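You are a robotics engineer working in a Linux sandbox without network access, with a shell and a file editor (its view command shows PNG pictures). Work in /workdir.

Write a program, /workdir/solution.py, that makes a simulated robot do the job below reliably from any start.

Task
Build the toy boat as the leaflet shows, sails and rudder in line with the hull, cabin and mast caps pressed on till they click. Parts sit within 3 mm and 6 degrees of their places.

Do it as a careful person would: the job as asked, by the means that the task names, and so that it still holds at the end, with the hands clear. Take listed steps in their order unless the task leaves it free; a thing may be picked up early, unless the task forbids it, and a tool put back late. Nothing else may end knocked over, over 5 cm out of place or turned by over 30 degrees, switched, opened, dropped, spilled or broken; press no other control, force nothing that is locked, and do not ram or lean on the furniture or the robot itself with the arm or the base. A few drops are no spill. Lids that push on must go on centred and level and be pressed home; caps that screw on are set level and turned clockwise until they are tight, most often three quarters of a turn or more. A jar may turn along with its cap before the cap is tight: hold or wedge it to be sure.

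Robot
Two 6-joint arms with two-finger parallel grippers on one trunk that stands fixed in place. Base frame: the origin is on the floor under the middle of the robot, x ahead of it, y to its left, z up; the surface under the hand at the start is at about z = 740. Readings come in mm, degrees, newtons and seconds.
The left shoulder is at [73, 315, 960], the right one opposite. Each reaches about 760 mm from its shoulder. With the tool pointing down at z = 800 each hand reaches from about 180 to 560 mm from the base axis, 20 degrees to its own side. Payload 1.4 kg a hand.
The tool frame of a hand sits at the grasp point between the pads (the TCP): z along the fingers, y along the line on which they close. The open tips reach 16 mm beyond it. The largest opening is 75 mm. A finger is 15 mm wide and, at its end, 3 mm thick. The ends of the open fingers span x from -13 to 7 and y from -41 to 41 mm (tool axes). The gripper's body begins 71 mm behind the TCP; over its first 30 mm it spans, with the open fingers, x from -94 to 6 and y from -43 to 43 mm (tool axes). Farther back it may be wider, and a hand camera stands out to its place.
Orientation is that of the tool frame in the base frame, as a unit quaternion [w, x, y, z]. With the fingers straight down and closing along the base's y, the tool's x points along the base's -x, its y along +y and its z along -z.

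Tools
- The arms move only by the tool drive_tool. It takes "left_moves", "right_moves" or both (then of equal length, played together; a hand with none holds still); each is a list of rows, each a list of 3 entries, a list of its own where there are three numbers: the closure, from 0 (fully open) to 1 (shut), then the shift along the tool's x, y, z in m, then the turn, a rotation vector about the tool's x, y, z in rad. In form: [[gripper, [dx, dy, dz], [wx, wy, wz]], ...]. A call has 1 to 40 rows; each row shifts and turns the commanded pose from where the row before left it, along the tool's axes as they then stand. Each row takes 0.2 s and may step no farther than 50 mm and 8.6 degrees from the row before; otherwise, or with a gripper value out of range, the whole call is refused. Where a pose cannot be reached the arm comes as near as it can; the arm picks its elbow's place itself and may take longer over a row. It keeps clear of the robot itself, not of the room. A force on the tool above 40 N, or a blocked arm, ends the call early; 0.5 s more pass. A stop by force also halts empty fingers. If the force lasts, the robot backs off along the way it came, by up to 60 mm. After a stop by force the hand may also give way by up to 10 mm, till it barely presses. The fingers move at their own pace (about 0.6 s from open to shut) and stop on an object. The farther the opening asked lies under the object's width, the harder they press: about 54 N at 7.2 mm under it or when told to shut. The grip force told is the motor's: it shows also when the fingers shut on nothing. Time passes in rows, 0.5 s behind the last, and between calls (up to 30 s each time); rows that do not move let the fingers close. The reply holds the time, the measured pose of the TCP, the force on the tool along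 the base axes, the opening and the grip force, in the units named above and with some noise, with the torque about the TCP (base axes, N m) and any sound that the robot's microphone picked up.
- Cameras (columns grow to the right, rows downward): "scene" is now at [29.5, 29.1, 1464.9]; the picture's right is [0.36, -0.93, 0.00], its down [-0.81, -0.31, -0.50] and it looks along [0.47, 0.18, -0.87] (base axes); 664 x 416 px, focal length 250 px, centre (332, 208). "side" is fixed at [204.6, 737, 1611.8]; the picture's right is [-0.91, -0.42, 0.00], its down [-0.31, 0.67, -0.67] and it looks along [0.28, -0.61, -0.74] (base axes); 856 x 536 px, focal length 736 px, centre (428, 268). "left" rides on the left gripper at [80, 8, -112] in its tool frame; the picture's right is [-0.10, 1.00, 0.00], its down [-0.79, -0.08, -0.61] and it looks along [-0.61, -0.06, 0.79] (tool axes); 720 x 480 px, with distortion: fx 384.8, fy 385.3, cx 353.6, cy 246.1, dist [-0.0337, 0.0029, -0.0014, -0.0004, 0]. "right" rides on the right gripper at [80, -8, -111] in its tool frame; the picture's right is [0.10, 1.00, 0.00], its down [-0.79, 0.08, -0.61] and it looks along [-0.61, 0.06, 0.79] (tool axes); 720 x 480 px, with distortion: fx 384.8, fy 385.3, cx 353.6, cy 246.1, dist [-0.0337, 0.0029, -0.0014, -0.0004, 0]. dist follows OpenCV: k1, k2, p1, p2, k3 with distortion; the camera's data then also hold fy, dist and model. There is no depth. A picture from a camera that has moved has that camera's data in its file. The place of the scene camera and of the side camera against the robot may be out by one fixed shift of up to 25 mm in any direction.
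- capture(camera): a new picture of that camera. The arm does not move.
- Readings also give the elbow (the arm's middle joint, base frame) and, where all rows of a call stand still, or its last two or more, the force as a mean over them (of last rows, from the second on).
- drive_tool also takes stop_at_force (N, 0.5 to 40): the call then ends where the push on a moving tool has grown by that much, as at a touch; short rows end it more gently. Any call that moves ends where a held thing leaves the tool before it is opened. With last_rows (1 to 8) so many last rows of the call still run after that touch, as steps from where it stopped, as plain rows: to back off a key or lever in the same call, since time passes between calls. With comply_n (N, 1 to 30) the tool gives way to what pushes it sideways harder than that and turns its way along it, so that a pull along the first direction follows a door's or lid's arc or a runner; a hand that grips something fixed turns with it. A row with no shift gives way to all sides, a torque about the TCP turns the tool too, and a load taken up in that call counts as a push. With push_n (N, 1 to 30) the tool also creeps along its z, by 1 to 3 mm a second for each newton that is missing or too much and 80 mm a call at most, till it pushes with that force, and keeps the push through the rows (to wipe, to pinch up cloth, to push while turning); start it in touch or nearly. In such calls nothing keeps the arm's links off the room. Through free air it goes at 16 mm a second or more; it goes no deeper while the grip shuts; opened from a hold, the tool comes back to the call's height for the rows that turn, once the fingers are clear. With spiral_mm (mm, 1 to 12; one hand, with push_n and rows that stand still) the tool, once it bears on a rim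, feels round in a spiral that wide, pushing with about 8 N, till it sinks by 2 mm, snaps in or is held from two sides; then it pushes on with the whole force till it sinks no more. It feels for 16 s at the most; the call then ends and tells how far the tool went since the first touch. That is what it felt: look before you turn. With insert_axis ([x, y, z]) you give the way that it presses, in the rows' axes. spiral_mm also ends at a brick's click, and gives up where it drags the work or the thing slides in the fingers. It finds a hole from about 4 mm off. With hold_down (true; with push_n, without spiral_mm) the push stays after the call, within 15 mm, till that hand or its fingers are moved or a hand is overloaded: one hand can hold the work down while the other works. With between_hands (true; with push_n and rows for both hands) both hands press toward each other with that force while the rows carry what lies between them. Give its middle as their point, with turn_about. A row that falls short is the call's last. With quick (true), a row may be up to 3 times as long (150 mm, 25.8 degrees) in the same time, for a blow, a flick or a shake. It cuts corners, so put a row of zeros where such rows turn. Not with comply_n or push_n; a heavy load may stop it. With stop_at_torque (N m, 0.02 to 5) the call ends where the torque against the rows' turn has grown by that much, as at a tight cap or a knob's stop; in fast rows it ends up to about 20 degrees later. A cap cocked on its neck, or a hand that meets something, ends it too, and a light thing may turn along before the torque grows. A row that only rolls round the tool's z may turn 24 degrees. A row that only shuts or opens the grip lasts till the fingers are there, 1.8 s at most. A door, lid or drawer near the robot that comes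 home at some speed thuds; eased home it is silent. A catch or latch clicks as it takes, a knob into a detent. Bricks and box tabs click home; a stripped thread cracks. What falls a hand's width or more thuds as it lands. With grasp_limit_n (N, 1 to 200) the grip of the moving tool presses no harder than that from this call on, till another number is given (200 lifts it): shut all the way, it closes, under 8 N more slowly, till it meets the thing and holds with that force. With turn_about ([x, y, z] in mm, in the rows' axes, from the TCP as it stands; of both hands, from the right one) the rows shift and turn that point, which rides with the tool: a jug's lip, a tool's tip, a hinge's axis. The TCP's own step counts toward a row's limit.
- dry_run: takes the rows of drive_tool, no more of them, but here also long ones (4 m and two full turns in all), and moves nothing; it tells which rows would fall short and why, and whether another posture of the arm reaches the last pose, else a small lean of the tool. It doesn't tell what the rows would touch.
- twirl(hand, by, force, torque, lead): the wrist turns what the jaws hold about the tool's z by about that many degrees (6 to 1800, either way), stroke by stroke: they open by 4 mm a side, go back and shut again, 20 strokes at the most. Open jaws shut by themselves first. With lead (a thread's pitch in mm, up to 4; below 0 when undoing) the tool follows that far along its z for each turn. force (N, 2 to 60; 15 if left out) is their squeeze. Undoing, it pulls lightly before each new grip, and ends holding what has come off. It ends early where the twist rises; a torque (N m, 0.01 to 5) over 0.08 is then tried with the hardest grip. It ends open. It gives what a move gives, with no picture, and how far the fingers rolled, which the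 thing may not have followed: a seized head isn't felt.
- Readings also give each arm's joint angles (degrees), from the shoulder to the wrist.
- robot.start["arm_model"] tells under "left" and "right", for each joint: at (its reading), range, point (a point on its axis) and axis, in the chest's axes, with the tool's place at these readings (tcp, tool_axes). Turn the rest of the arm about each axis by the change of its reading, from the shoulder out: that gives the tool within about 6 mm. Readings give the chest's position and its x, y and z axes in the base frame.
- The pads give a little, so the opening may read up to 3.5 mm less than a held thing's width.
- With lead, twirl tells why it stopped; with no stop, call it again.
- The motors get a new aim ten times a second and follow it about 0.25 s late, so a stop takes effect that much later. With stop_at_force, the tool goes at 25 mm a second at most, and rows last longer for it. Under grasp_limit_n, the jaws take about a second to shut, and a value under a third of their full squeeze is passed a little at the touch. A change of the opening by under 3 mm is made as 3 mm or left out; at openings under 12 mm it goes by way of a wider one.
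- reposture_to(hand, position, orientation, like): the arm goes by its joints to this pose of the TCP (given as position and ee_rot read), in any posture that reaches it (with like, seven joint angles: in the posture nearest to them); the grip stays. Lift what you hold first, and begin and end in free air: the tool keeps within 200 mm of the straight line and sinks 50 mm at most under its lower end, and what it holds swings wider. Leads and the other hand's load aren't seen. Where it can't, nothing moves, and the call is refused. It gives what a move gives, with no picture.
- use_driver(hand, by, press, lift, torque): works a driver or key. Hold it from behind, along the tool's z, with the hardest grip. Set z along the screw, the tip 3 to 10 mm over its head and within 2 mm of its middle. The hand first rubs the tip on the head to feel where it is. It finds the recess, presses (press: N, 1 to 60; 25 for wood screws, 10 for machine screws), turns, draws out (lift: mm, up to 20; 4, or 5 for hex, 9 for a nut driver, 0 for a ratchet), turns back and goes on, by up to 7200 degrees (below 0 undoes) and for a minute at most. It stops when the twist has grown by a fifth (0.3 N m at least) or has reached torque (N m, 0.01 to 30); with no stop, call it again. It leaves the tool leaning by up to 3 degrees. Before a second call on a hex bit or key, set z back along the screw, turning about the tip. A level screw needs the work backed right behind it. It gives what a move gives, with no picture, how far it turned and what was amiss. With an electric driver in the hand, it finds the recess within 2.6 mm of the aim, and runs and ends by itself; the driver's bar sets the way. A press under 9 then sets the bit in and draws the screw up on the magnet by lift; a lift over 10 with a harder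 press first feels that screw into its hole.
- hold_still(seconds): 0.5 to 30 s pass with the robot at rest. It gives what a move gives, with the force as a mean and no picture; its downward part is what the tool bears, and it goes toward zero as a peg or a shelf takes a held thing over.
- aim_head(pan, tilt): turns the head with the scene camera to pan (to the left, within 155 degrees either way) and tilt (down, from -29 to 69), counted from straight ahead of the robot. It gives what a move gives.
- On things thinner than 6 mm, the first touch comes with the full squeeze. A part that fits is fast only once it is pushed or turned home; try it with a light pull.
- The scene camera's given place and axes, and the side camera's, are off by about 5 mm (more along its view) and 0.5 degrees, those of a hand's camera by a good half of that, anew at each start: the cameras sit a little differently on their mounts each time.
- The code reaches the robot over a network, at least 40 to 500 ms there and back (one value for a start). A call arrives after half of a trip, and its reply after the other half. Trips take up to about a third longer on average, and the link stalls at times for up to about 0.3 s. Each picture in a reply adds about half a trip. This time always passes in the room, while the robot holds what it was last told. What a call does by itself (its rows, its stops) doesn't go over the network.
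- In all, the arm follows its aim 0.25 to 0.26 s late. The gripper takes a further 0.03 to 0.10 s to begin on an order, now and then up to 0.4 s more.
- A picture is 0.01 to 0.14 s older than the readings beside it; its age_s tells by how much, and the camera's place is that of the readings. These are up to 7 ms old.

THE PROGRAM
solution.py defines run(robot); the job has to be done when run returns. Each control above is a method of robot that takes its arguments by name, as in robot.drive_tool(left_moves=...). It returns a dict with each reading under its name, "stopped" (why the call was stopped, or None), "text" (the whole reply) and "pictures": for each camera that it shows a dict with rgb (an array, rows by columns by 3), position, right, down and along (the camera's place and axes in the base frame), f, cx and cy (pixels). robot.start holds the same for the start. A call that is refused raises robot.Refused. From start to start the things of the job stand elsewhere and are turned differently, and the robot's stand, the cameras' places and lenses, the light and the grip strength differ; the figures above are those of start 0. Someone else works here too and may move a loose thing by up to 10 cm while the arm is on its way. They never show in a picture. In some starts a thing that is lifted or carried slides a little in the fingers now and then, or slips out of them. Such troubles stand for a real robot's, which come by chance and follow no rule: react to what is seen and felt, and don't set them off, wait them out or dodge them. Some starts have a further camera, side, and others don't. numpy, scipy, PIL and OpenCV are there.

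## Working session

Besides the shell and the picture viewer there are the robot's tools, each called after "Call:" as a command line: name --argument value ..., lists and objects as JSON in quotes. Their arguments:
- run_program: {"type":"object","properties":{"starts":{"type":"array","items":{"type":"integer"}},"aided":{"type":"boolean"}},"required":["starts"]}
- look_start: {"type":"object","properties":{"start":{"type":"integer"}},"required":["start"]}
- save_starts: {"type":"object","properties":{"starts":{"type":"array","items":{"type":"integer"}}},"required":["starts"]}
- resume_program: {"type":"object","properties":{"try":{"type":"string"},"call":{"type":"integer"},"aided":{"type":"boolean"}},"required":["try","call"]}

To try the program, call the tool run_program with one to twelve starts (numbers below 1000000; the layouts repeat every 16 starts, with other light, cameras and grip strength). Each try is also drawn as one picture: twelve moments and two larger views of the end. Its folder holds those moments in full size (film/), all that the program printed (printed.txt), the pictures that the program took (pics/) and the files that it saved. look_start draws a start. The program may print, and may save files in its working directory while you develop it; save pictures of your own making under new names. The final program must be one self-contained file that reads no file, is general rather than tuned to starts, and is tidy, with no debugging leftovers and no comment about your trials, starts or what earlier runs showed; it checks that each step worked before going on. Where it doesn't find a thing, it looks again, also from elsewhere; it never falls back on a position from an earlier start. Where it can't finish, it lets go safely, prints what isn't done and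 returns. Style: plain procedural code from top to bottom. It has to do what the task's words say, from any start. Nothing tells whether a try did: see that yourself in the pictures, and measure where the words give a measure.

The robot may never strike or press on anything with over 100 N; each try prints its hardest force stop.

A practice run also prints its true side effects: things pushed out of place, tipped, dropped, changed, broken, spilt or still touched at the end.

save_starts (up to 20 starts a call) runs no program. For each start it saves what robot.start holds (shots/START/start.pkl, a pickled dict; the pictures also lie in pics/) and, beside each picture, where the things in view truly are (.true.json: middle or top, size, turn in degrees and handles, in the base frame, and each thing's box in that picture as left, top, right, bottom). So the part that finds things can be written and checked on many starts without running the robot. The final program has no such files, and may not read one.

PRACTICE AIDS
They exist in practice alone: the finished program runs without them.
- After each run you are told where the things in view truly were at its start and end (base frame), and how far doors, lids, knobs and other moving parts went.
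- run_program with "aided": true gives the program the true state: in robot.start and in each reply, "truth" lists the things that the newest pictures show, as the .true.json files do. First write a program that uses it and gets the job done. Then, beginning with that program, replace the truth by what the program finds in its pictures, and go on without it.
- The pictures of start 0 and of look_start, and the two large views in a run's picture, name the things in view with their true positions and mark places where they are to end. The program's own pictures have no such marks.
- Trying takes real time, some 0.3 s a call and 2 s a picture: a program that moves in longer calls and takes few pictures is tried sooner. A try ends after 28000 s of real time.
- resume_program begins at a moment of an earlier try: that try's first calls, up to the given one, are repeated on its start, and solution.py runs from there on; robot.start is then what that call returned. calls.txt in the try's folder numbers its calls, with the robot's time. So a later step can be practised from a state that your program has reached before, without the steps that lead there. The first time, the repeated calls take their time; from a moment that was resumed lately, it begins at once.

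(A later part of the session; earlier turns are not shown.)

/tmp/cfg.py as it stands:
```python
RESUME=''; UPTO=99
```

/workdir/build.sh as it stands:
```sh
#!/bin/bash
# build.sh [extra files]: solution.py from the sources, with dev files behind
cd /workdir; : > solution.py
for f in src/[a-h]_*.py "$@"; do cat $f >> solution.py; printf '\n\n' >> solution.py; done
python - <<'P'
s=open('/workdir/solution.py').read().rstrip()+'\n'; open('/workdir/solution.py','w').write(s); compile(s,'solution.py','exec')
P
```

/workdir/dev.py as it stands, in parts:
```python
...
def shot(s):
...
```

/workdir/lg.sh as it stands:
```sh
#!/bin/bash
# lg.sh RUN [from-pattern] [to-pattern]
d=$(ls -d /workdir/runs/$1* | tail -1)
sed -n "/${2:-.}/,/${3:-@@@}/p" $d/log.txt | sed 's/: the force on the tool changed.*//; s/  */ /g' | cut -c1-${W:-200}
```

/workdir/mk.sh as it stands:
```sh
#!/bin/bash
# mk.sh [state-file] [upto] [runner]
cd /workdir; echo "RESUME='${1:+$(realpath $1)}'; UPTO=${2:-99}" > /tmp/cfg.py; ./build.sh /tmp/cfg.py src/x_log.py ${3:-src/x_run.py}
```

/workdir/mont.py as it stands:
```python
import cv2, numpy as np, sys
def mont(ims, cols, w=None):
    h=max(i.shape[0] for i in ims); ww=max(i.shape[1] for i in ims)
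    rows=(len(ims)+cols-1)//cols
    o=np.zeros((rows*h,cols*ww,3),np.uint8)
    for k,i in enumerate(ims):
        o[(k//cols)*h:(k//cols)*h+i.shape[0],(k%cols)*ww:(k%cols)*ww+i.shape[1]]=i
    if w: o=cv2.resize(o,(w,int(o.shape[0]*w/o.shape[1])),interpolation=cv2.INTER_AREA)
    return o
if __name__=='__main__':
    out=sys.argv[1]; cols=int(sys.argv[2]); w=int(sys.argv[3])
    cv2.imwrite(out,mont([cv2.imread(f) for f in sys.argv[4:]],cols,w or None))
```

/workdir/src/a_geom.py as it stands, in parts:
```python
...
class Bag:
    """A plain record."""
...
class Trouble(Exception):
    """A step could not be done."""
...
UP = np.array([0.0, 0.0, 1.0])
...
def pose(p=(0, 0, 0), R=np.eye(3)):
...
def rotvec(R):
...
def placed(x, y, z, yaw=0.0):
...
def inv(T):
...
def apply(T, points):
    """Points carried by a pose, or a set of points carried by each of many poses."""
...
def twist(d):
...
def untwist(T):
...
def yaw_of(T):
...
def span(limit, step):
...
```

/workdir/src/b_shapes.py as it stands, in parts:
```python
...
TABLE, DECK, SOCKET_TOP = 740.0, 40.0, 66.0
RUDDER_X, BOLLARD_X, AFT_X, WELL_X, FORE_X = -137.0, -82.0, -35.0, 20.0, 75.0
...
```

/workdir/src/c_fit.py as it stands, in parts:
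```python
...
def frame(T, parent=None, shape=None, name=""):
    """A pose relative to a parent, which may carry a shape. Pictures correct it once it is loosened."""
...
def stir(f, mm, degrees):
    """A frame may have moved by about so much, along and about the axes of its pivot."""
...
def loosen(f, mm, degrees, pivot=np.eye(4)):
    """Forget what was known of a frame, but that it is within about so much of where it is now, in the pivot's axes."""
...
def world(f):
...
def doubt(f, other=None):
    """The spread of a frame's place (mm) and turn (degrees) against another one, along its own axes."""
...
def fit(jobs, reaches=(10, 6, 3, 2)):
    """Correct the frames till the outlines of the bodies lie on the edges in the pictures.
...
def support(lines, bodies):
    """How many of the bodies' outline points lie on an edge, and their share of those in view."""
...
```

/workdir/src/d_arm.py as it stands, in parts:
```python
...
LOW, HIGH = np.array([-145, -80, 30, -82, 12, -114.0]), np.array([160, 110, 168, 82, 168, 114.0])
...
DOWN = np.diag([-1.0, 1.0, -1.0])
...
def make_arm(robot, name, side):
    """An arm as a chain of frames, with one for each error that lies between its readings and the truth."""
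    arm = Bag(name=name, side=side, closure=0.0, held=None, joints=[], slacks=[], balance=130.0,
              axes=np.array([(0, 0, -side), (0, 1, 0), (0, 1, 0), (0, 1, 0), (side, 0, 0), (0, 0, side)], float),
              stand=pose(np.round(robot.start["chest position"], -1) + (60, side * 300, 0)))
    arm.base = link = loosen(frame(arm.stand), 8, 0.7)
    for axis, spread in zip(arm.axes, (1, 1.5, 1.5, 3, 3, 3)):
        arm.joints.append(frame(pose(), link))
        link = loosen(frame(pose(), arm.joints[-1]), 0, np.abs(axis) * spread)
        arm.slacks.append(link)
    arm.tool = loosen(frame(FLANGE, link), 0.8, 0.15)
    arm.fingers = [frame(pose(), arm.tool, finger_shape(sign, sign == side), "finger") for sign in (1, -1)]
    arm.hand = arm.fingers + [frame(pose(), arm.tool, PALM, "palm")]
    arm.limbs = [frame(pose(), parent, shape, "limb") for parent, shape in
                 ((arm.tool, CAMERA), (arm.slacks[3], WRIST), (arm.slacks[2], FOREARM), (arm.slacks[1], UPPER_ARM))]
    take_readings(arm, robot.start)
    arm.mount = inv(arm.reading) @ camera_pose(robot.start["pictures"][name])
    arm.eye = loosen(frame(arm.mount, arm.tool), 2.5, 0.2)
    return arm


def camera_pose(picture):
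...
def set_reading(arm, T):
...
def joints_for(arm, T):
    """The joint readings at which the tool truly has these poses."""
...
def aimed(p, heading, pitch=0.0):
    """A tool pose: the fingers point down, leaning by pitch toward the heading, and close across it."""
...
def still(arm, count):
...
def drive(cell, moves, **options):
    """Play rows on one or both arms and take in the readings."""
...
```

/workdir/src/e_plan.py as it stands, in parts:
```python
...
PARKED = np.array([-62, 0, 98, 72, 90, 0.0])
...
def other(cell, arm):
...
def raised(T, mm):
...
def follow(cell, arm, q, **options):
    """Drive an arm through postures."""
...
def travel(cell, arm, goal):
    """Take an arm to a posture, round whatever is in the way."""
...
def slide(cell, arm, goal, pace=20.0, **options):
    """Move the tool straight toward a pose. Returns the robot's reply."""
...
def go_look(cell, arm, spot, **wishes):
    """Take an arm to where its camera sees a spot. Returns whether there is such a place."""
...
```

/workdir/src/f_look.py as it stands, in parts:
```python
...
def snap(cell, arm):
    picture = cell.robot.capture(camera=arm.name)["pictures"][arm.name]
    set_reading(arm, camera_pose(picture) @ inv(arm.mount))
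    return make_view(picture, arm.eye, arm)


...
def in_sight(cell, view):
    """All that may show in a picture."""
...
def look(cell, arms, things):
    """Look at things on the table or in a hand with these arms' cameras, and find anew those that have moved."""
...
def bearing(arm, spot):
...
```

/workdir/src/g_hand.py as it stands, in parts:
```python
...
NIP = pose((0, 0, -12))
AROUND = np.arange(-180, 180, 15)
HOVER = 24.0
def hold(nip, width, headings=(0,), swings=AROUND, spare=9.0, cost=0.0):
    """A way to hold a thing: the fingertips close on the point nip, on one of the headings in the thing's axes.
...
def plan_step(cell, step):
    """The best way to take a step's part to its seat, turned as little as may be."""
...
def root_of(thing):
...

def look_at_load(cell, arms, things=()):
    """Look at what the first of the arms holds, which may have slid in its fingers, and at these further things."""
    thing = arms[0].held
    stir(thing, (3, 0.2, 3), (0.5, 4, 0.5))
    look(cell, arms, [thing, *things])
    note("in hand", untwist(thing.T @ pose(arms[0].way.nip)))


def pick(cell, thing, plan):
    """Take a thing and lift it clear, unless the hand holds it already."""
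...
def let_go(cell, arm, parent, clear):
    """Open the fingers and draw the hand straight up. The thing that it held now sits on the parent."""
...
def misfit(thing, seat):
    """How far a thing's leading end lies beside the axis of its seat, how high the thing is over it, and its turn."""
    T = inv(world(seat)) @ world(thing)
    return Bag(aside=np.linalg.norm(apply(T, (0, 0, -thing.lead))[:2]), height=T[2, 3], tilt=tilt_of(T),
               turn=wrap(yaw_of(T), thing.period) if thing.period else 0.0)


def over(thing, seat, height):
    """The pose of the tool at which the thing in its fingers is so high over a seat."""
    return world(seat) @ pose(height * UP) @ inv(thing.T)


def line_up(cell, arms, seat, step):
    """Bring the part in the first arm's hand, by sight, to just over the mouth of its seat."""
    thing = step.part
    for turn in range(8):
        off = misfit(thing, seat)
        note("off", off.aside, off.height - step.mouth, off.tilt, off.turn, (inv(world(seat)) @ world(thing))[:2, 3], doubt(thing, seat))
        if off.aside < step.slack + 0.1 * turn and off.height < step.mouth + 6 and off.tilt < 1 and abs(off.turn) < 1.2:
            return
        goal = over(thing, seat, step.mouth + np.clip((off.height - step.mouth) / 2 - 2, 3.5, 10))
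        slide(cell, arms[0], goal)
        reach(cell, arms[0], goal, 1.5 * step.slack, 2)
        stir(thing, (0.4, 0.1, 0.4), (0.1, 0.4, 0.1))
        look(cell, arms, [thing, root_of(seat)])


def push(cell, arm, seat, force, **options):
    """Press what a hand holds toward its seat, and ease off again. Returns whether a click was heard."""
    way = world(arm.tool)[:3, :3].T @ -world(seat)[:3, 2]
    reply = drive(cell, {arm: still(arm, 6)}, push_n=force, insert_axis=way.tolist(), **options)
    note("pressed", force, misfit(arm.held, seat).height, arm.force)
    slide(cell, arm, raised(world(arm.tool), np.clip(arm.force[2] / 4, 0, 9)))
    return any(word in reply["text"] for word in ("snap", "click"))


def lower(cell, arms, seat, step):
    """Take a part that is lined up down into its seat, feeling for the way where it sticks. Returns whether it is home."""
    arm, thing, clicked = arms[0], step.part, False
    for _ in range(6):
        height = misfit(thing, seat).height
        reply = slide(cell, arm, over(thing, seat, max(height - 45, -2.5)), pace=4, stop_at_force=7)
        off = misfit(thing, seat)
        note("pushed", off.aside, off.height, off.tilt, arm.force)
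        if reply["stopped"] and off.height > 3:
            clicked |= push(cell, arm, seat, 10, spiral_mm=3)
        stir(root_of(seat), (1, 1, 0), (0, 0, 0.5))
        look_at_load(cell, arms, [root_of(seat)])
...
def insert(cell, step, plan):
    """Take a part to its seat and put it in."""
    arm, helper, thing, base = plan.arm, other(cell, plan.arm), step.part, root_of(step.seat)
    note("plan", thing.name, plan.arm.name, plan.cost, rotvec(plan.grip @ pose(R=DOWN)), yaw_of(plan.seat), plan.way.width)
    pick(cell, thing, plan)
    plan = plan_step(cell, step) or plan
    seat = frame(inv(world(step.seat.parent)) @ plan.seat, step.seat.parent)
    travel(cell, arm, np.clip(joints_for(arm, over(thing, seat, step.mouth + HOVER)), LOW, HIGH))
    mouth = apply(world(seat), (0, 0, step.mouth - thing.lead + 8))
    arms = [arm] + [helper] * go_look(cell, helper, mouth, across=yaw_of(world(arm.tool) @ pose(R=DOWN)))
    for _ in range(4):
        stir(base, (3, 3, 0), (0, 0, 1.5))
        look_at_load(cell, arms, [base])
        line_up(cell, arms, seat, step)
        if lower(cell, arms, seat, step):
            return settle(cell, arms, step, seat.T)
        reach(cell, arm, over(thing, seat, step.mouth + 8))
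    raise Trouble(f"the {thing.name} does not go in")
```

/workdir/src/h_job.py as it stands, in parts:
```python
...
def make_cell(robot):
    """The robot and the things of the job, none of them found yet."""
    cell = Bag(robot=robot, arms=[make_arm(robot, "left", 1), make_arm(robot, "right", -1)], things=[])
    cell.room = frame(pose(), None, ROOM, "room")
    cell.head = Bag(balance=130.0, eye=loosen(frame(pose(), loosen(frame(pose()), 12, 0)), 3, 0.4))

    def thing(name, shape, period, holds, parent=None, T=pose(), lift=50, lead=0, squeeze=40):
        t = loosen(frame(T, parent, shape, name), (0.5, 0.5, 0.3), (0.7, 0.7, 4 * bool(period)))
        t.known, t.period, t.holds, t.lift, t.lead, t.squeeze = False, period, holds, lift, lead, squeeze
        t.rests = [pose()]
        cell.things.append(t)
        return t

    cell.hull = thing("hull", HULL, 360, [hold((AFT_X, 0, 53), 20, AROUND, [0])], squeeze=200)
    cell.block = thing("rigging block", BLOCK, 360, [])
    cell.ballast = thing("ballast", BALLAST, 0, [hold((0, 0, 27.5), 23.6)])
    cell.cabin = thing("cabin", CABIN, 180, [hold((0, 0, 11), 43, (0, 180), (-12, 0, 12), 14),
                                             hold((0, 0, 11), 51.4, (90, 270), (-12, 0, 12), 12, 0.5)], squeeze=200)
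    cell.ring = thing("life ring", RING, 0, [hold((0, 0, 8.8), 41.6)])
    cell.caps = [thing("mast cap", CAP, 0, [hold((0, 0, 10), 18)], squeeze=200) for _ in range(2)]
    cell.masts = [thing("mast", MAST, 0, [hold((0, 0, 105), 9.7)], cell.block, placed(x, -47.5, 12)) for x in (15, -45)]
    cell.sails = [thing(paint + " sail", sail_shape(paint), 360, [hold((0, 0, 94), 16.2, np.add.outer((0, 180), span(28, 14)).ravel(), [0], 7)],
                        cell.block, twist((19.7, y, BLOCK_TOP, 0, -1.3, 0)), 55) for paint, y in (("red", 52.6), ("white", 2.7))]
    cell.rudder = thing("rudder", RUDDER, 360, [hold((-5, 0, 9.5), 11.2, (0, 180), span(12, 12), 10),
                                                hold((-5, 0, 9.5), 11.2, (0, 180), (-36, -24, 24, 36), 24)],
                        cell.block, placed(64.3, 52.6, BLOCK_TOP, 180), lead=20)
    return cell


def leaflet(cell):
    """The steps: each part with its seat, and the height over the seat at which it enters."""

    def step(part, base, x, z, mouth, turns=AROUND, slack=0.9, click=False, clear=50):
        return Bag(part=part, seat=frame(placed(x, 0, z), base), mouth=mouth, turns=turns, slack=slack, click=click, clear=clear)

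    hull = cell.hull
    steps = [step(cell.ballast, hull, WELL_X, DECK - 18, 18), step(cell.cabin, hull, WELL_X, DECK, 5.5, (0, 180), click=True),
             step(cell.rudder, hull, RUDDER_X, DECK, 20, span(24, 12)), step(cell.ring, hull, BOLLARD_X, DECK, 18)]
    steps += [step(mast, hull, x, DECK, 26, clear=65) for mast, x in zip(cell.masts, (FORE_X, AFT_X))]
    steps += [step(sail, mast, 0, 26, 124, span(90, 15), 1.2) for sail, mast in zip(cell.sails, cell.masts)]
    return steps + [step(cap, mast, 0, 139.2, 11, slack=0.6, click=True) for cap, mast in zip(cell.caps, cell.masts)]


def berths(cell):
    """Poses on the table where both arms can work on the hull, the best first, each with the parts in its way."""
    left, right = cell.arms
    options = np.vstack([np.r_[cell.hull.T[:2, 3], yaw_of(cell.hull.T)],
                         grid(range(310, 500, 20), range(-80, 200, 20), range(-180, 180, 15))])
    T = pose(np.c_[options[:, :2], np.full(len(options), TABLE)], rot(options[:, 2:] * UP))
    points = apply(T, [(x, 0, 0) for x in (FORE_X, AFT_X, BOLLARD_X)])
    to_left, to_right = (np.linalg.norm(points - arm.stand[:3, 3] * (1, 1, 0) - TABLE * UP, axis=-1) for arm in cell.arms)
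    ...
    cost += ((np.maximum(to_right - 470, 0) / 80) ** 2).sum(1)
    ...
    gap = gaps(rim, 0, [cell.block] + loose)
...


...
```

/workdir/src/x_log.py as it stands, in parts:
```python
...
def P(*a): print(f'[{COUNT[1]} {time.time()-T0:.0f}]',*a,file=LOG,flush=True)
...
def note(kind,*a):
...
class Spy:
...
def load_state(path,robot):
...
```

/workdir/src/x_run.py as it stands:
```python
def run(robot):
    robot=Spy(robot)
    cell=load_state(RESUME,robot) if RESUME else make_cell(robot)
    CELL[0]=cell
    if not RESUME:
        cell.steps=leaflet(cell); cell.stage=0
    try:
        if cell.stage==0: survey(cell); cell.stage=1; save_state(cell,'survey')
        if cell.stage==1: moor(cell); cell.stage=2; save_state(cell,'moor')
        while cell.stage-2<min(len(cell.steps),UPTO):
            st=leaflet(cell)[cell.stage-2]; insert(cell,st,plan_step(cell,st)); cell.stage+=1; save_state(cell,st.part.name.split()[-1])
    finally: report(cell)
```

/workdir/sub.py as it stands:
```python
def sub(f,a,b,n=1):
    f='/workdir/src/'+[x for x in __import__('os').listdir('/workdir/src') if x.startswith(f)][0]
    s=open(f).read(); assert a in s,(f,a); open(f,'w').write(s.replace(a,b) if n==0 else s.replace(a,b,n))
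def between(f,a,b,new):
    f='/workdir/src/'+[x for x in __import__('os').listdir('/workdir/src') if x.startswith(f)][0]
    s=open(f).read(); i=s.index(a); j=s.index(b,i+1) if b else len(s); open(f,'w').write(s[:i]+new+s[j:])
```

```bash
cd /workdir && python - <<'E'
from dev import *
M={'left':[],'right':[]}
for s in list(range(32))+[33,49,65,81]:
    c=shot(s)
    for a in c.arms: M[a.name].append(untwist(a.mount))
for n,m in M.items(): m=np.array(m); print(n,m.mean(0),m.std(0),m.min(0),m.max(0))
E
```

```text
left [  80.16    7.99 -109.98  -28.44  -31.38   91.78] [0.68 0.71 0.25 0.09 0.06 0.07] [  78.87    6.66 -110.57  -28.6   -31.55   91.59] [  81.45    9.28 -109.25  -28.25  -31.24   91.95]
right [  80.01   -7.76 -110.59  -30.55  -27.75   81.1 ] [0.34 0.29 0.19 0.06 0.08 0.08] [  79.46   -8.39 -110.9   -30.67  -27.92   80.98] [  80.78   -7.04 -110.18  -30.43  -27.56   81.3 ]
```

```bash
cd /workdir && python - <<'E'
from sub import *
sub('d_','''    arm.mount = inv(arm.reading) @ camera_pose(robot.start["pictures"][name])
''','''    camera = camera_pose(robot.start["pictures"][name])
    arm.mount = pose((80, side * 7.9, -111.5), (inv(arm.reading) @ camera)[:3, :3])
    arm.skew = pose((arm.reading @ arm.mount - camera)[:3, 3])
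''')
sub('f_','set_reading(arm, camera_pose(picture) @ inv(arm.mount))','set_reading(arm, arm.skew @ camera_pose(picture) @ inv(arm.mount))')
E
cat > src/x_probe3.py <<'E'
def run(robot):
    robot=Spy(robot); cell=load_state(RESUME,robot); res=[]
    for arm in cell.arms:
        drive(cell,{arm:still(arm,3)}); camera=camera_pose(robot.capture(camera=arm.name)['pictures'][arm.name])
        arm.mount=pose((80,arm.side*7.9,-111.5),(inv(arm.reading)@camera)[:3,:3]); arm.skew=pose((arm.reading@arm.mount-camera)[:3,3])
    H=cell.hull
    def measure(arm,goal):
        view=snap(cell,arm); stir(arm.tool,1,.2); fit([(view,[H],in_sight(cell,view))],(10,6,3,2))
        return (world(arm.tool)-world(H)@goal)[:3,3]
    def swoop(arm,goal,wig,extra=0):
        hs=np.r_[12,9,6,4,2,0,-np.arange(2,extra+1,2)]; q=joints_for(arm,raised(world(H)@goal,hs))
        w=np.array([.7,0,.6*np.sign(q[0,2]-q[-1,2]),0,.9,1.])*wig
        q[0]+=w; q[1]+=w*.6; q[2]+=w*.2
        follow(cell,arm,np.linspace(joints_for(arm,world(arm.tool)),q[0],3)); follow(cell,arm,q,stop_at_force=8)
    for arm in cell.arms:
        travel(cell,other(cell,arm),PARKED); arm.closure=0
        for x,z,pitch in ((20,62,28),(-100,45,10)):
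            p=apply(world(H),(x,0,DECK+z)); goal=inv(world(H))@aimed(p,bearing(arm,p),pitch)
            for mode in 'ABC':
                travel(cell,arm,joints_for(arm,raised(world(H)@goal,30)@twist((6,-5,0,0,0,0)))); measure(arm,goal); out=[]
                for k in range(6):
                    if mode=='A': slide(cell,arm,world(H)@goal)
                    else: swoop(arm,goal,mode=='C')
                    e=measure(arm,goal); out.append(np.hypot(*e[:2]))
                low=raised(goal,-6)
                if mode=='A': slide(cell,arm,world(H)@low,pace=2,stop_at_force=8)
                else: swoop(arm,goal,mode=='C',6)
                e=measure(arm,low)
                P('RES',arm.name,x,mode,np.array(out),'through',e,arm.q.round())
E
./mk.sh runs/009_start13/state_0037_moor.pkl 99 src/x_probe3.py
```

```text
(no output)
```

Call:
resume_program --try "runs/009_start13" --call 37 --aided true

```text
start 13: the program crashed; ended at 319 s after 211 calls; force stops 0; side effects: none; picture: runs/014_start13/film.png
truly, at the start (base frame, mm): boat hull middle [475.0, 119.0, 773.0], turned 168.0 degrees; ballast weight middle [626.0, 240.0, 756.0], turned 0.0 degrees; life ring middle [599.0, -144.0, 747.0], turned -84.0 degrees; rudder middle [500.0, 359.0, 769.0], turned 101.0 degrees; mast middle [379.0, 455.0, 827.0], turned -79.0 degrees; white sail middle [433.0, 443.0, 831.0], turned -79.0 degrees; mast middle [391.0, 396.0, 827.0], turned -79.0 degrees; red sail middle [482.0, 453.0, 831.0], turned -79.0 degrees; boat cabin middle [499.0, -115.0, 751.0], turned 64.0 degrees; mast cap middle [443.0, -8.0, 750.0], turned 156.0 degrees; mast cap middle [591.0, -42.0, 750.0], turned -24.0 degrees; rigging block middle [435.0, 420.0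, 777.0], turned -79.0 degrees
truly, at the end (base frame, mm): boat hull middle [307.0, 33.0, 773.0], turned -105.0 degrees; ballast weight middle [626.0, 240.0, 756.0], turned 0.0 degrees; life ring middle [599.0, -144.0, 747.0], turned -84.0 degrees; rudder middle [500.0, 359.0, 769.0], turned 101.0 degrees; mast middle [379.0, 455.0, 827.0], turned -79.0 degrees; white sail middle [433.0, 443.0, 831.0], turned -79.0 degrees; mast middle [391.0, 396.0, 827.0], turned -79.0 degrees; red sail middle [482.0, 453.0, 831.0], turned -79.0 degrees; boat cabin middle [499.0, -115.0, 751.0], turned 64.0 degrees; mast cap middle [443.0, -8.0, 750.0], turned 156.0 degrees; mast cap middle [591.0, -42.0, 750.0], turned -24.0 degrees; rigging block middle [435.0, 420.0, 777.0], turned -79.0 degrees
Traceback (most recent call last):
  File "solution.py", line 1497, in run
    travel(cell,arm,joints_for(arm,raised(world(H)@goal,30)@twist((6,-5,0,0,0,0)))); measure(arm,goal); out=[]
    ~~~~~~^^^^^^^^^^^^^^^^^^^^^^^^^^^^^^^^^^^^^^^^^^^^^^^^^^^^^^^^^^^^^^^^^^^^^^^^^
  File "solution.py", line 783, in travel
    raise Trouble(f"the {arm.name} arm has no free way")
<run_path>.Trouble: the right arm has no free way
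```

```bash
cd /workdir && ./lg.sh 014 | head -40
```

```text
[57 85] RES left 20 A [0.9 1. 0.7 0.8 0.6 1.1] through [0.4 0.6 1.1] [ 50. 15. 123. 12. 90. 4.]
[80 109] RES left 20 B [2.7 0.7 1.1 1.7 1.1 0.5] through [-0.1 -0.2 -0.5] [ 51. 15. 124. 11. 90. 4.]
[103 133] RES left 20 C [1.1 0.7 0.3 0.8 1. 0.6] through [ 0.4 -0.3 0.3] [ 50. 15. 123. 12. 90. 4.]
[119 150] RES left -100 A [1.1 0.7 1.2 0.4 1.7 1.5] through [ 0.8 -0.2 1.5] [ 32. 20. 118. 30. 90. 4.]
[142 173] RES left -100 B [1.2 0.5 0.4 0.5 0.7 0.4] through [-0.3 0.1 -0.6] [ 32. 20. 118. 30. 90. 4.]
[165 199] RES left -100 C [3.2 1.1 0.9 0.3 0.3 0.9] through [ 0.5 -0.7 -0.8] [ 32. 20. 119. 29. 90. 4.]
[182 221] RES right 20 A [2.1 0.6 0.5 0.6 0.6 0.4] through [-1.3 -1.2 1.4] [ 51. 23. 113. 21. 91. -3.]
[205 246] RES right 20 B [0.7 0.9 0.7 0.2 0.4 0.1] through [-0.7 -1. 0.2] [ 51. 23. 113. 21. 91. -3.]
[228 271] RES right 20 C [0.2 0.8 0.6 0.7 0.8 0.3] through [-0.8 0. 0.8] [ 51. 23. 113. 21. 91. -3.]
[229 274] travel right 2 [55.6 74.9 13.9 86.7 91.2 -3.6] [-0.1 -3. 7.2 -3.3 -0. -0. ] None
[245 289] RES right -100 A [6. 6.5 6.8 2.3 9. 7.9] through [0.3 2.7 2.9] [56. 74. 24. 77. 91. -3.]
[246 290] travel right 2 [55.4 75. 13.7 86.6 91.3 -3.8] [-0.1 -3.2 7.4 -3.5 -0.1 -0.1] None
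[247 291] says right hand out of reach, approached as far as the arm can: row 2 (row 2: joint 4 at its end (1 is at the shoulder); short by 4.0 mm and 0.0 degrees)
[247 291] travel right 2 [55.4 75. 13.7 86.6 91.3 -3.8] [-0. -2. 3.7 -1.7 0.1 -0.1] None
[248 292] travel right 2 [55.4 75. 13.7 86.6 91.3 -3.8] [-0.1 -3.6 8.1 -3.9 -0.1 -0.2] None
```

```bash
cd /workdir && python - <<'E'
from sub import *
between('g_','def over(thing',None,'''def over(thing, seat, height):
    """The pose of the tool at which the thing in its fingers is so high over a seat."""
    return raised(world(seat), height) @ inv(thing.T)


def entrance(step, seat):
    """A seat, shifted under the tip of its mast if it has one, for a mast leans a little in its socket."""
    tip = apply(inv(world(seat)) @ world(step.mast), (0, 0, 150)) if step.mast else np.zeros(3)
    return frame(pose(tip * (1, 1, 0)), seat)


def swoop(cell, arm, seat, start, end, pace):
    """Come down over a seat with a run-up, so that the joints' friction acts alike each time. Stops at a touch."""
    q = joints_for(arm, over(arm.held, seat, np.linspace(start, end, 2 + int((start - end) / pace))))
    follow(cell, arm, np.linspace(joints_for(arm, world(arm.tool)), q[0], 4))
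    return follow(cell, arm, q, stop_at_force=7)["stopped"]


def lower(cell, arms, seat, step):
    """Take the part in the first arm's hand down into its seat by sight, trying again where it bears on the rim."""
    arm, thing, base = arms[0], step.part, root_of(seat)
    stuck, misses = False, 0
    for _ in range(24):
        mouth = entrance(step, seat)
        off = misfit(thing, mouth)
        note("off", off.aside, off.height - step.mouth, off.tilt, off.turn, bool(stuck), doubt(thing, step.mast or seat)[:3])
        if off.height < (step.mouth - 2.5 if step.click else 2.5):
            return
        if off.height < step.mouth - 2.5:
            stuck = swoop(cell, arm, seat, off.height + 6 * bool(stuck), max(off.height - 45, -2), 3.5)
        else:
            misses += bool(stuck)
            near = np.linalg.norm(off.aside) < 1.5 and off.height < step.mouth + 7
            ready = near and off.tilt < 1.3 and abs(off.turn) < 1.3
            search_step = 0.15 * min(misses, 5) * (misses > 2) * np.array([np.cos(2.4 * misses), np.sin(2.4 * misses)])
            mouth.T[:2, 3] += 0.3 * off.aside * near + search_step
            stuck = swoop(cell, arm, mouth, step.mouth + 13, step.mouth + (-5.5 if ready else 3), 2.0)
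        if step.mast:
            stir(step.mast, 0.1, (0.5, 0.5, 0))
        stir(base, (0.4, 0.4, 0), (0, 0, 0.2))
        look_at_load(cell, arms, [base], 1.0 if stuck else 0.3)
    raise Trouble(f"the {thing.name} does not go in")


def press_home(cell, arm, seat):
    """Press what a hand holds onto its seat, harder each time, till it clicks. Returns whether it did."""
    way, clicked = (world(arm.tool)[:3, :3].T @ -UP).tolist(), False
    for force in (10, 17, 24, 30):
        reply = drive(cell, {arm: still(arm, 6)}, push_n=force, insert_axis=way)
        note("pressed", force, misfit(arm.held, seat).height, arm.force)
        if cell.clicked:
            break
    slide(cell, arm, raised(world(arm.tool), np.clip(arm.force[2] / 4, 0, 9)))


def insert(cell, step, plan):
    """Take a part to its seat and put it in."""
    arm, helper, thing, base = plan.arm, other(cell, plan.arm), step.part, root_of(step.seat)
    note("plan", thing.name, plan.arm.name, plan.cost, rotvec(plan.grip @ pose(R=DOWN)), yaw_of(plan.seat), plan.way.width)
    pick(cell, thing, plan)
    plan = plan_step(cell, step) or plan
    seat = frame(inv(world(base)) @ plan.seat, base)
    travel(cell, arm, np.clip(joints_for(arm, over(thing, seat, step.mouth + HOVER)), LOW, HIGH))
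    mouth = apply(world(seat), (0, 0, step.mouth - thing.lead + 8))
    arms = [arm] + [helper] * go_look(cell, helper, mouth, across=yaw_of(world(arm.tool) @ pose(R=DOWN)))
    stir(base, (3, 3, 0), (0, 0, 1.5))
    look_at_load(cell, arms, [base])
    cell.clicked = False
    lower(cell, arms, seat, step)
    if step.click and not cell.clicked:
        press_home(cell, arm, seat)
    let_go(cell, arm, base, step.clear)
    thing.T = entrance(step, seat).T @ seat.T if step.click and False else seat.T
    loosen(thing, (1 + bool(step.mast), 1 + bool(step.mast), 1.5), (1.2, 1.2, 5 * bool(thing.period)))
    lines = look(cell, arms, [base])
    off = misfit(thing, step.seat)
    note("result", thing.name, off.aside, off.height, off.tilt, off.turn, support(lines, [thing]), cell.clicked)
''')
sub('g_','aside=np.linalg.norm(apply(T, (0, 0, -thing.lead))[:2])','aside=apply(T, (0, 0, -thing.lead))[:2]')
sub('g_','''def look_at_load(cell, arms, things=()):''','''def look_at_load(cell, arms, things=(), mm=3.0):''')
sub('g_','stir(thing, (3, 0.2, 3), (0.5, 4, 0.5))','stir(thing, mm * np.array([1, 0.1, 1]), mm * np.array([0.2, 1.4, 0.2]))')
sub('g_','''    note("in hand", untwist(thing.T @ pose(arms[0].way.nip)))\n''','''    note("in hand", apply(NIP @ thing.T, arms[0].way.nip), np.degrees(np.arctan2(*-thing.T[[0, 2], 2]))) if mm > 1 else 0\n''')
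sub('d_','''        for arm in cell.arms:
            before = arm.reading''','''        cell.clicked |= "snap" in reply["text"] or "click" in reply["text"]
        for arm in cell.arms:
            before = arm.reading''')
sub('h_','things=[])','things=[], clicked=False)')
between('h_','def leaflet','def berths','''def leaflet(cell):
    """The steps: each part with its seat on the hull, and the height over the seat at which it enters."""

    def step(part, x, z, mouth, turns=AROUND, mast=None, click=False, clear=50):
        return Bag(part=part, seat=frame(placed(x, 0, z), cell.hull), mouth=mouth, turns=turns, mast=mast, click=click, clear=clear)

    rigs = list(zip((FORE_X, AFT_X), cell.masts, cell.sails, cell.caps))
    steps = [step(cell.ballast, WELL_X, DECK - 18, 18), step(cell.cabin, WELL_X, DECK, 5.5, (0, 180), click=True),
             step(cell.rudder, RUDDER_X, DECK, 20, span(24, 12)), step(cell.ring, BOLLARD_X, DECK, 18)]
    steps += [step(mast, x, DECK, 26, clear=65) for x, mast, _, _ in rigs]
    steps += [step(sail, x, SOCKET_TOP, 124, span(90, 15), mast) for x, mast, sail, _ in rigs]
    return steps + [step(cap, x, DECK + 139.2, 11, mast=mast, click=True) for x, mast, _, cap in rigs]


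''')
sub('g_','''    plan = plan_step(cell, step) or plan''','''    plan = plan_step(cell, step) or plan''')
sub('h_','hold((0, 0, 27.5), 23.6)])','hold((0, 0, 27.5), 23.6)], squeeze=200)')
sub('h_','lead=0, squeeze=40','lead=0, squeeze=200')
E
./mk.sh
```

```text
(no output)
```

Call:
run_program --starts '[13]' --aided true

```text
start 13: the program crashed; ended at 539 s after 363 calls; force stops 0; side effects: boat sail1 is still touched; picture: runs/015_start13/film.png
truly, at the start (base frame, mm): boat hull middle [475.0, 119.0, 773.0], turned 168.0 degrees; ballast weight middle [626.0, 240.0, 756.0], turned 0.0 degrees; life ring middle [599.0, -144.0, 747.0], turned -84.0 degrees; rudder middle [500.0, 359.0, 769.0], turned 101.0 degrees; mast middle [379.0, 455.0, 827.0], turned -79.0 degrees; white sail middle [433.0, 443.0, 831.0], turned -79.0 degrees; mast middle [391.0, 396.0, 827.0], turned -79.0 degrees; red sail middle [482.0, 453.0, 831.0], turned -79.0 degrees; boat cabin middle [499.0, -115.0, 751.0], turned 64.0 degrees; mast cap middle [443.0, -8.0, 750.0], turned 156.0 degrees; mast cap middle [591.0, -42.0, 750.0], turned -24.0 degrees; rigging block middle [435.0, 420.0, 777.0], turned -79.0 degrees
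truly, at the end (base frame, mm): boat hull middle [308.0, 37.0, 773.0], turned -105.0 degrees; ballast weight middle [303.0, 16.0, 779.0], turned -105.0 degrees; life ring middle [329.0, 116.0, 788.0], turned -23.0 degrees; rudder middle [345.0, 176.0, 771.0], turned -105.0 degrees; mast middle [316.0, 70.0, 855.0], turned -148.0 degrees; white sail middle [433.0, 443.0, 831.0], turned -79.0 degrees; mast middle [288.0, -36.0, 855.0], turned -152.0 degrees; red sail middle [301.0, 3.0, 975.0], turned -106.0 degrees; boat cabin middle [302.0, 17.0, 791.0], turned 74.0 degrees; mast cap middle [443.0, -8.0, 750.0], turned 156.0 degrees; mast cap middle [591.0, -42.0, 750.0], turned -24.0 degrees
Traceback (most recent call last):
  File "solution.py", line 1484, in run
    st=leaflet(cell)[cell.stage-2]; insert(cell,st,plan_step(cell,st)); cell.stage+=1; save_state(cell,st.part.name.split()[-1])
                                    ~~~~~~^^^^^^^^^^^^^^^^^^^^^^^^^^^^
  File "solution.py", line 1294, in insert
    lower(cell, arms, seat, step)
    ~~~~~^^^^^^^^^^^^^^^^^^^^^^^^
  File "solution.py", line 1267, in lower
    raise Trouble(f"the {thing.name} does not go in")
<run_path>.Trouble: the red sail does not go in
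```

```bash
cd /workdir && ./lg.sh 015 'state moor' | grep -v 'look v' | grep -v 'says stopped in row . (.* hand)$' | head -130
```

```text
[37 84] == state moor
[37 85] plan ballast left 2.3 [ 0. -28. 0.] -104.8 23.6
[44 92] at grip ballast [ 0.6 0.3 1.2 0.2 0. -0. ]
[45 93] gripped 22.9 23.6
[48 97] in hand [ 0.8 -0.1 -1.4] 28.3
[52 111] in hand [ 1. 0. -1.6] 28.0
[52 111] off [-7.5 2.2] 21.7 0.9 0.0 False [0.4 0.2 0.2]
[56 116] off [0.9 0.4] 5.1 0.7 0.0 False [0.4 0.2 0.3]
[58 120] says stopped in row 10 (left hand)
[60 122] off [ 1.3 -0. ] -0.7 0.3 0.0 True [0.5 0.2 0.3]
[64 128] off [ 0.5 -0.5] -4.0 0.3 0.0 False [0.4 0.2 0.3]
[68 134] off [0.6 0.4] -18.0 0.2 0.0 True [0.8 0.2 0.3]
[72 137] result ballast [0.5 0.4] -0.1 0.1 0.0 (np.float64(53.0), np.float64(0.8412698412698413)) False
[72 137] == state ballast
[72 138] plan cabin right 1.1 [ 0. -20. 0.] 75.0 43
[79 147] at grip cabin [ 1.7 0.5 0.1 0.3 -0. 0.2]
[80 148] gripped 43.0 43
[82 151] in hand [-1.3 -0. -2. ] 20.4
[86 165] in hand [-1.7 -0.1 -1.4] 20.1
[86 165] off [-0.4 0.8] 26.9 0.5 -0.0 False [0.3 0.2 0.2]
[90 170] off [-0. -0.2] 5.6 0.2 -0.0 False [0.2 0.2 0.2]
[94 177] off [-0.1 -0.1] 0.0 0.2 -0.0 True [0.3 0.2 0.2]
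[96 181] says stopped in row 10 (right hand)
[98 183] off [-0.1 0.4] -0.1 0.3 -0.1 True [0.3 0.2 0.2]
[102 190] off [-0.8 0. ] -3.5 0.4 -0.1 False [0.3 0.2 0.2]
[103 193] says heard: snap
[103 193] pressed 10 -0.4 [ 0. -0.8 13.7]
[108 198] result cabin [ 0.3 -0.1] 0.6 0.5 -0.3 (np.float64(249.0), np.float64(0.9940119760479041)) True
[108 198] == state cabin
[108 198] plan rudder left 2.8 [ 0. 0. 180.] -104.9 11.2
[115 208] at grip rudder [ 1.3 0.3 -0.5 -0.1 0.2 0.1]
[116 209] gripped 11.0 11.2
[118 212] in hand [-2.2 0.1 0.3] 0.6
[122 228] in hand [-2.1 0.1 -0.2] 1.1
[122 228] off [0.5 0.7] 28.5 0.3 0.1 False [0.3 0.3 0.4]
[126 234] off [0.5 0.4] 3.6 0.3 0.2 False [0.3 0.3 0.3]
[130 240] off [0.6 0.3] -4.3 0.2 0.2 False [0.3 0.3 0.3]
[134 246] off [0.9 0.2] -19.4 0.3 0.1 True [0.3 0.3 0.3]
[138 250] result rudder [ 0.5 -0.2] 0.3 0.7 0.2 (np.float64(153.0), np.float64(0.9807692307692307)) False
[138 250] == state rudder
[138 250] plan life ring right 3.4 [ 0. -28. 0.] 75.0 41.6
[145 259] at grip life ring [-0.9 -0.2 -0.4 -0. 0.1 0.2]
[146 261] gripped 39.4 41.6
[148 264] in hand [ 0.6 -0. 1.2] 27.6
[152 277] in hand [ 0.3 -0. 1.8] 27.5
[152 277] off [ 0.7 -4.1] 23.0 0.4 0.0 False [0.4 0.3 0.3]
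[156 283] off [0.9 0.5] 8.5 0.1 0.0 False [0.4 0.2 0.3]
[160 289] off [-0.5 0.9] 3.3 0.1 0.0 False [0.3 0.2 0.3]
[164 295] off [-0.1 0.7] -5.7 0.3 0.0 False [0.3 0.2 0.3]
[168 301] off [0.9 0.1] -18.0 0.2 0.0 False [0.4 0.2 0.3]
[172 306] result life ring [-0.2 -0.1] 0.0 0.8 0.0 (np.float64(110.0), np.float64(0.9243697478991597)) False
[172 306] == state ring
[172 307] plan mast left 0.6 [ 0. -20. 0.] -74.9 9.7
[180 318] at grip mast [-0. 0.3 0.4 -0.1 0.2 -0.1]
[181 319] gripped 8.6 9.7
[183 322] in hand [ 0.9 0.1 -1.7] 18.9
[187 334] in hand [ 0.5 0.2 -1.5] 19.3
[187 334] off [-2.7 -0.8] 21.2 0.9 0.0 False [0.4 0.3 0.5]
[191 339] off [-1.5 -0.3] 4.0 0.5 0.0 False [0.4 0.2 0.5]
[195 344] off [-0.7 -1.4] 1.3 0.1 0.0 False [0.4 0.2 0.5]
[199 351] off [-0. -1.6] 3.3 0.1 0.0 False [0.4 0.2 0.5]
[203 357] off [ 0.9 -1. ] 2.3 0.3 0.0 False [0.4 0.2 0.5]
[205 362] says stopped in row 10 (left hand)
[207 364] off [1.4 1. ] 0.2 0.4 0.0 True [0.4 0.2 0.5]
[211 372] off [-0.6 0.3] 4.9 0.2 0.0 False [0.4 0.2 0.5]
[215 380] off [-0.8 -0.3] -6.3 0.2 0.0 False [0.5 0.2 0.5]
[219 388] off [-0.8 -0.2] -26.1 0.5 0.0 True [0.8 0.2 0.6]
[223 394] result mast [-0.2 -0.3] 0.1 0.5 0.0 (np.float64(179.0), np.float64(0.9572192513368984)) False
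[223 394] == state mast
[223 394] plan mast left 0.6 [ 0. -20. 0.] -59.9 9.7
[230 406] at grip mast [ 0.6 -0.5 1. -0.1 -0.1 -0.2]
[231 408] gripped 8.6 9.7
[233 411] in hand [ 0.9 0.2 -2.3] 19.1
[237 425] in hand [-0.2 0.1 -1.7] 19.8
[237 425] off [0.9 1. ] 24.0 0.4 0.0 False [0.3 0.2 0.5]
[241 432] off [-1.2 0. ] 6.4 0.3 0.0 False [0.3 0.2 0.4]
[245 440] off [-0.3 -0.3] -5.9 0.1 0.0 False [0.4 0.2 0.4]
[249 451] off [-0.3 -0.2] -25.5 0.4 0.0 True [0.8 0.2 0.5]
[253 458] result mast [-0.1 -0.2] 0.2 0.3 0.0 (np.float64(177.0), np.float64(1.0)) False
[253 458] == state mast
[253 458] plan red sail left 1.3 [ 6.8 -27.4 27.4] -105.0 16.2
[260 469] at grip red sail [-0.3 0.6 -1.3 -0. -0.2 0.1]
[261 470] gripped 14.6 16.2
[263 475] in hand [-0.6 -0.1 1.7] 26.1
[267 494] in hand [ 1.3 0.2 -0.4] 27.8
[267 494] off [-5.3 -2.6] 24.2 1.9 1.0 False [0.5 0.3 0.4]
[271 502] off [-1.4 -0.7] 2.3 0.4 0.7 False [0.5 0.3 0.4]
[275 510] off [-0. -0.3] 3.2 0.0 0.2 False [0.5 0.3 0.4]
[279 519] off [1.3 1. ] -4.5 0.4 -0.0 False [0.6 0.3 0.4]
[283 528] off [-0. 2.9] -9.1 0.5 0.1 True [0.6 0.3 0.4]
[287 539] off [1.6 2.3] -9.0 1.0 0.1 True [0.6 0.3 0.5]
[291 548] off [-1.1 -0.1] -8.5 0.5 0.5 True [0.7 0.3 0.5]
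[295 556] off [-0.7 1.6] -8.6 0.2 0.2 True [0.6 0.3 0.5]
[299 565] off [-2.1 1.5] -8.4 0.3 -0.0 True [0.6 0.3 0.5]
[303 573] off [0.3 2.8] -8.8 0.6 0.1 True [0.6 0.3 0.5]
[307 581] off [-2.1 -0.6] -8.3 0.3 0.0 True [0.6 0.3 0.5]
[311 589] off [0.4 2.6] -8.5 0.1 0.1 True [0.6 0.3 0.5]
[315 599] off [0.8 2.6] -9.2 0.6 0.2 True [0.6 0.3 0.5]
[319 609] off [-2.3 -0.8] -8.7 0.5 -0.1 True [0.6 0.3 0.5]
[323 617] off [-0.8 1. ] -8.4 0.0 -0.0 True [0.6 0.3 0.5]
[327 626] off [0. 1.9] -8.5 0.2 0.1 True [0.6 0.3 0.5]
[331 634] off [-0.9 1.9] -8.7 0.1 -0.2 True [0.6 0.3 0.5]
[335 642] off [-0.3 1.8] -8.8 0.3 -0.1 True [0.6 0.3 0.5]
[339 651] off [-1.7 0.4] -8.7 0.3 -0.0 True [0.6 0.3 0.6]
[343 660] off [1. 1.2] -9.5 0.4 0.2 True [0.6 0.3 0.6]
[347 670] off [-2.3 -0.1] -8.1 0.5 0.4 True [0.6 0.3 0.5]
[351 679] off [0.6 2.8] -8.3 0.3 -0.0 True [0.6 0.3 0.5]
[355 687] off [-1.7 1. ] -8.2 0.1 0.0 True [0.6 0.3 0.5]
[359 695] off [-2.3 -0.6] -8.8 0.1 -0.2 True [0.6 0.3 0.6]
[363 705] hull True [314.4 38.8 739.9] -105.6 0.1 [1.8 1.8 0.2 0.1 0.1 0.3]
[363 705] rigging block True [438.7 422.9 740. ] -78.5 0.1 [1.9 2.5 0.2 0.1 0.1 0.4]
[363 705] ballast True [309.3 19. 761.8] -105.6 0.2 [1.9 1.8 0.3 0.9 1. 0.3]
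[363 705] cabin True [308.8 19.6 780.3] 74.1 0.4 [1.8 1.8 0.2 0.1 0.1 0.3]
[363 705] life ring True [336.3 117.9 780. ] 74.4 0.8 [1.8 1.8 0.2 0.5 0.4 0.3]
[363 705] mast cap True [596.8 -38.3 740. ] -0.2 0.0 [1.8 1.8 0.2 0.1 0.1 7.9]
[363 705] mast cap True [448.3 -5.3 740. ] -0.0 0.0 [1.6 1.6 0.2 0.1 0.1 7.6]
[363 705] mast True [293.7 -33. 780.1] -75.6 0.5 [1.9 1.8 0.5 0.3 0.3 0.3]
[363 705] mast True [323.6 72.6 779.6] -60.6 0.3 [1.8 1.8 0.3 0.2 0.1 0.3]
[363 705] red sail True [294.9 -34.5 921.4] -105.6 0.2 [1.8 1.8 0.4 0.2 0.2 0.3]
[363 705] white sail True [445.3 404.5 778.3] -77.6 1.1 [1.9 2.4 0.2 0.2 0.1 0.4]
[363 705] rudder True [351.3 170.2 780.3] -105.6 0.7 [1.8 1.9 0.3 0.2 0.2 0.3]
[363 705] left [ 8.8 -1.1 0.2 0.1 -0.8 0.1] [-0.3 0.9 -0.1 1.4 0.2 -2.8] [ 1.2 0.1 -5.3 0.1 -0.1 -0.1] [0.5 0.6 0.6 0.1 0.1 0.2]
[363 705] right [-21.4 -2.8 1.9 0. -0.3 -0.2] [-0.5 0.6 -0.8 -5.2 -1.9 1.6] [-0.9 2.6 -1. 0.1 -0. 0. ] [0.4 0.5 0.6 0.1 0.1 0.1]
```

```bash
cd /workdir && ls runs/015_start13/*.pkl | xargs -n1 basename | tr '\n' ' '; ./lg.sh 015 'plan red sail' | grep 'look v' | head -8; n=$(./lg.sh 015 'plan red sail' | grep 'look v' | sed -n '4p' | grep -o 'v[0-9][0-9][0-9]'); m=$(./lg.sh 015 'plan red sail' | grep 'look v' | sed -n '8p' | grep -o 'v[0-9][0-9][0-9]'); python show.py 015 2 ${n}_0 ${n}_1 ${m}_0 ${m}_1
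```

```text
state_0018_survey.pkl state_0037_moor.pkl state_0072_ballast.pkl state_0108_cabin.pkl state_0138_rudder.pkl state_0172_ring.pkl state_0223_mast.pkl state_0253_mast.pkl [256 466] look v074 rigging_block 63/1.00 red_sail 119/0.89 white_sail 81/1.00
[258 468] look v075 rigging_block 100/1.00 red_sail 120/0.76 white_sail 103/0.85
[263 475] look v076 red_sail 156/0.90
[267 494] look v077 red_sail 172/0.88 mast 23/0.92 || red_sail 129/0.72 hull 78/0.97 cabin 28/1.00 life_ring 23/1.00 mast 92/0.97 mast 90/1.00 rudder 25/0.96
[271 502] look v078 red_sail 163/0.81 mast 16/1.00 || red_sail 127/0.73 hull 78/0.99 cabin 30/1.00 life_ring 23/0.96 mast 89/0.97 mast 86/0.97 rudder 24/0.92
[275 510] look v079 red_sail 171/0.85 mast 19/1.00 || red_sail 128/0.74 hull 77/0.99 cabin 29/1.00 life_ring 24/1.00 mast 94/1.00 mast 87/0.98 rudder 24/0.92
[279 519] look v080 red_sail 164/0.83 mast 13/1.00 || red_sail 134/0.75 hull 75/0.95 cabin 29/1.00 life_ring 22/0.96 mast 82/0.96 mast 87/0.98 rudder 25/0.96
[283 528] look v081 red_sail 174/0.86 hull 2/1.00 mast 17/1.00 || red_sail 167/0.97 hull 75/0.95 cabin 29/1.00 life_ring 22/0.96 mast 79/1.00 mast 88/0.99 rudder 24/0.92
```

View /workdir/view/a.png

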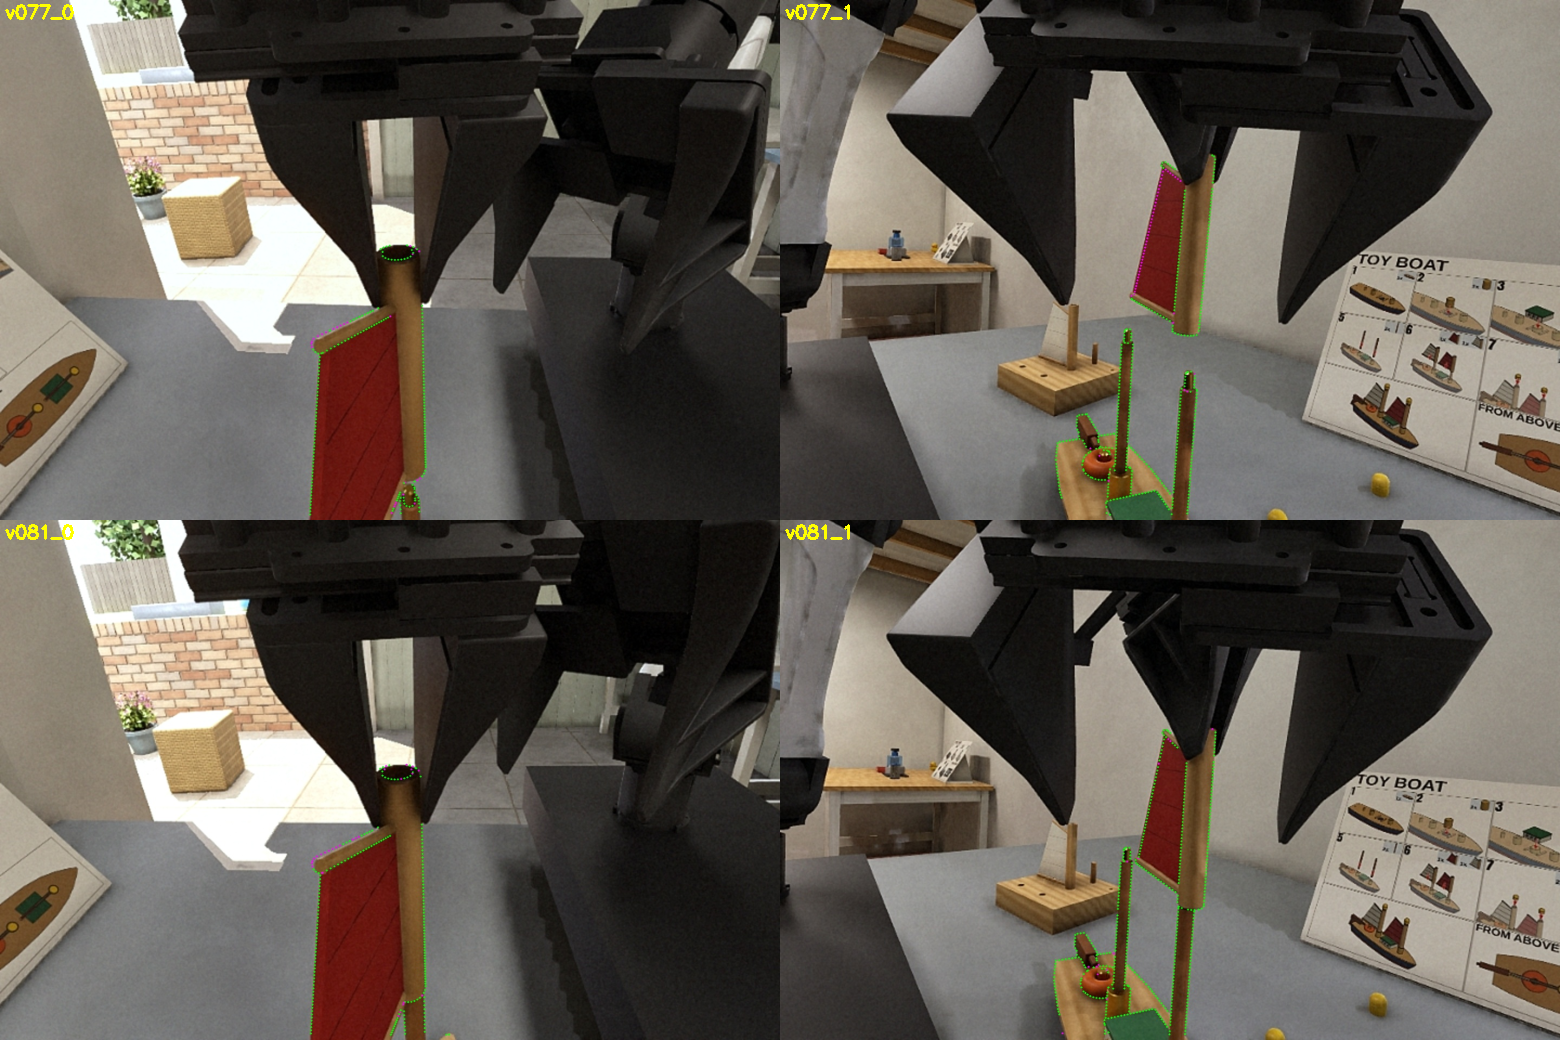

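```bash
cd /workdir && python - <<'E'
from sub import *
sub('h_','SOCKET_TOP, 124, span','SOCKET_TOP, 115, span')
E
./mk.sh runs/015_start13/state_0253_mast.pkl
```

```text
(no output)
```

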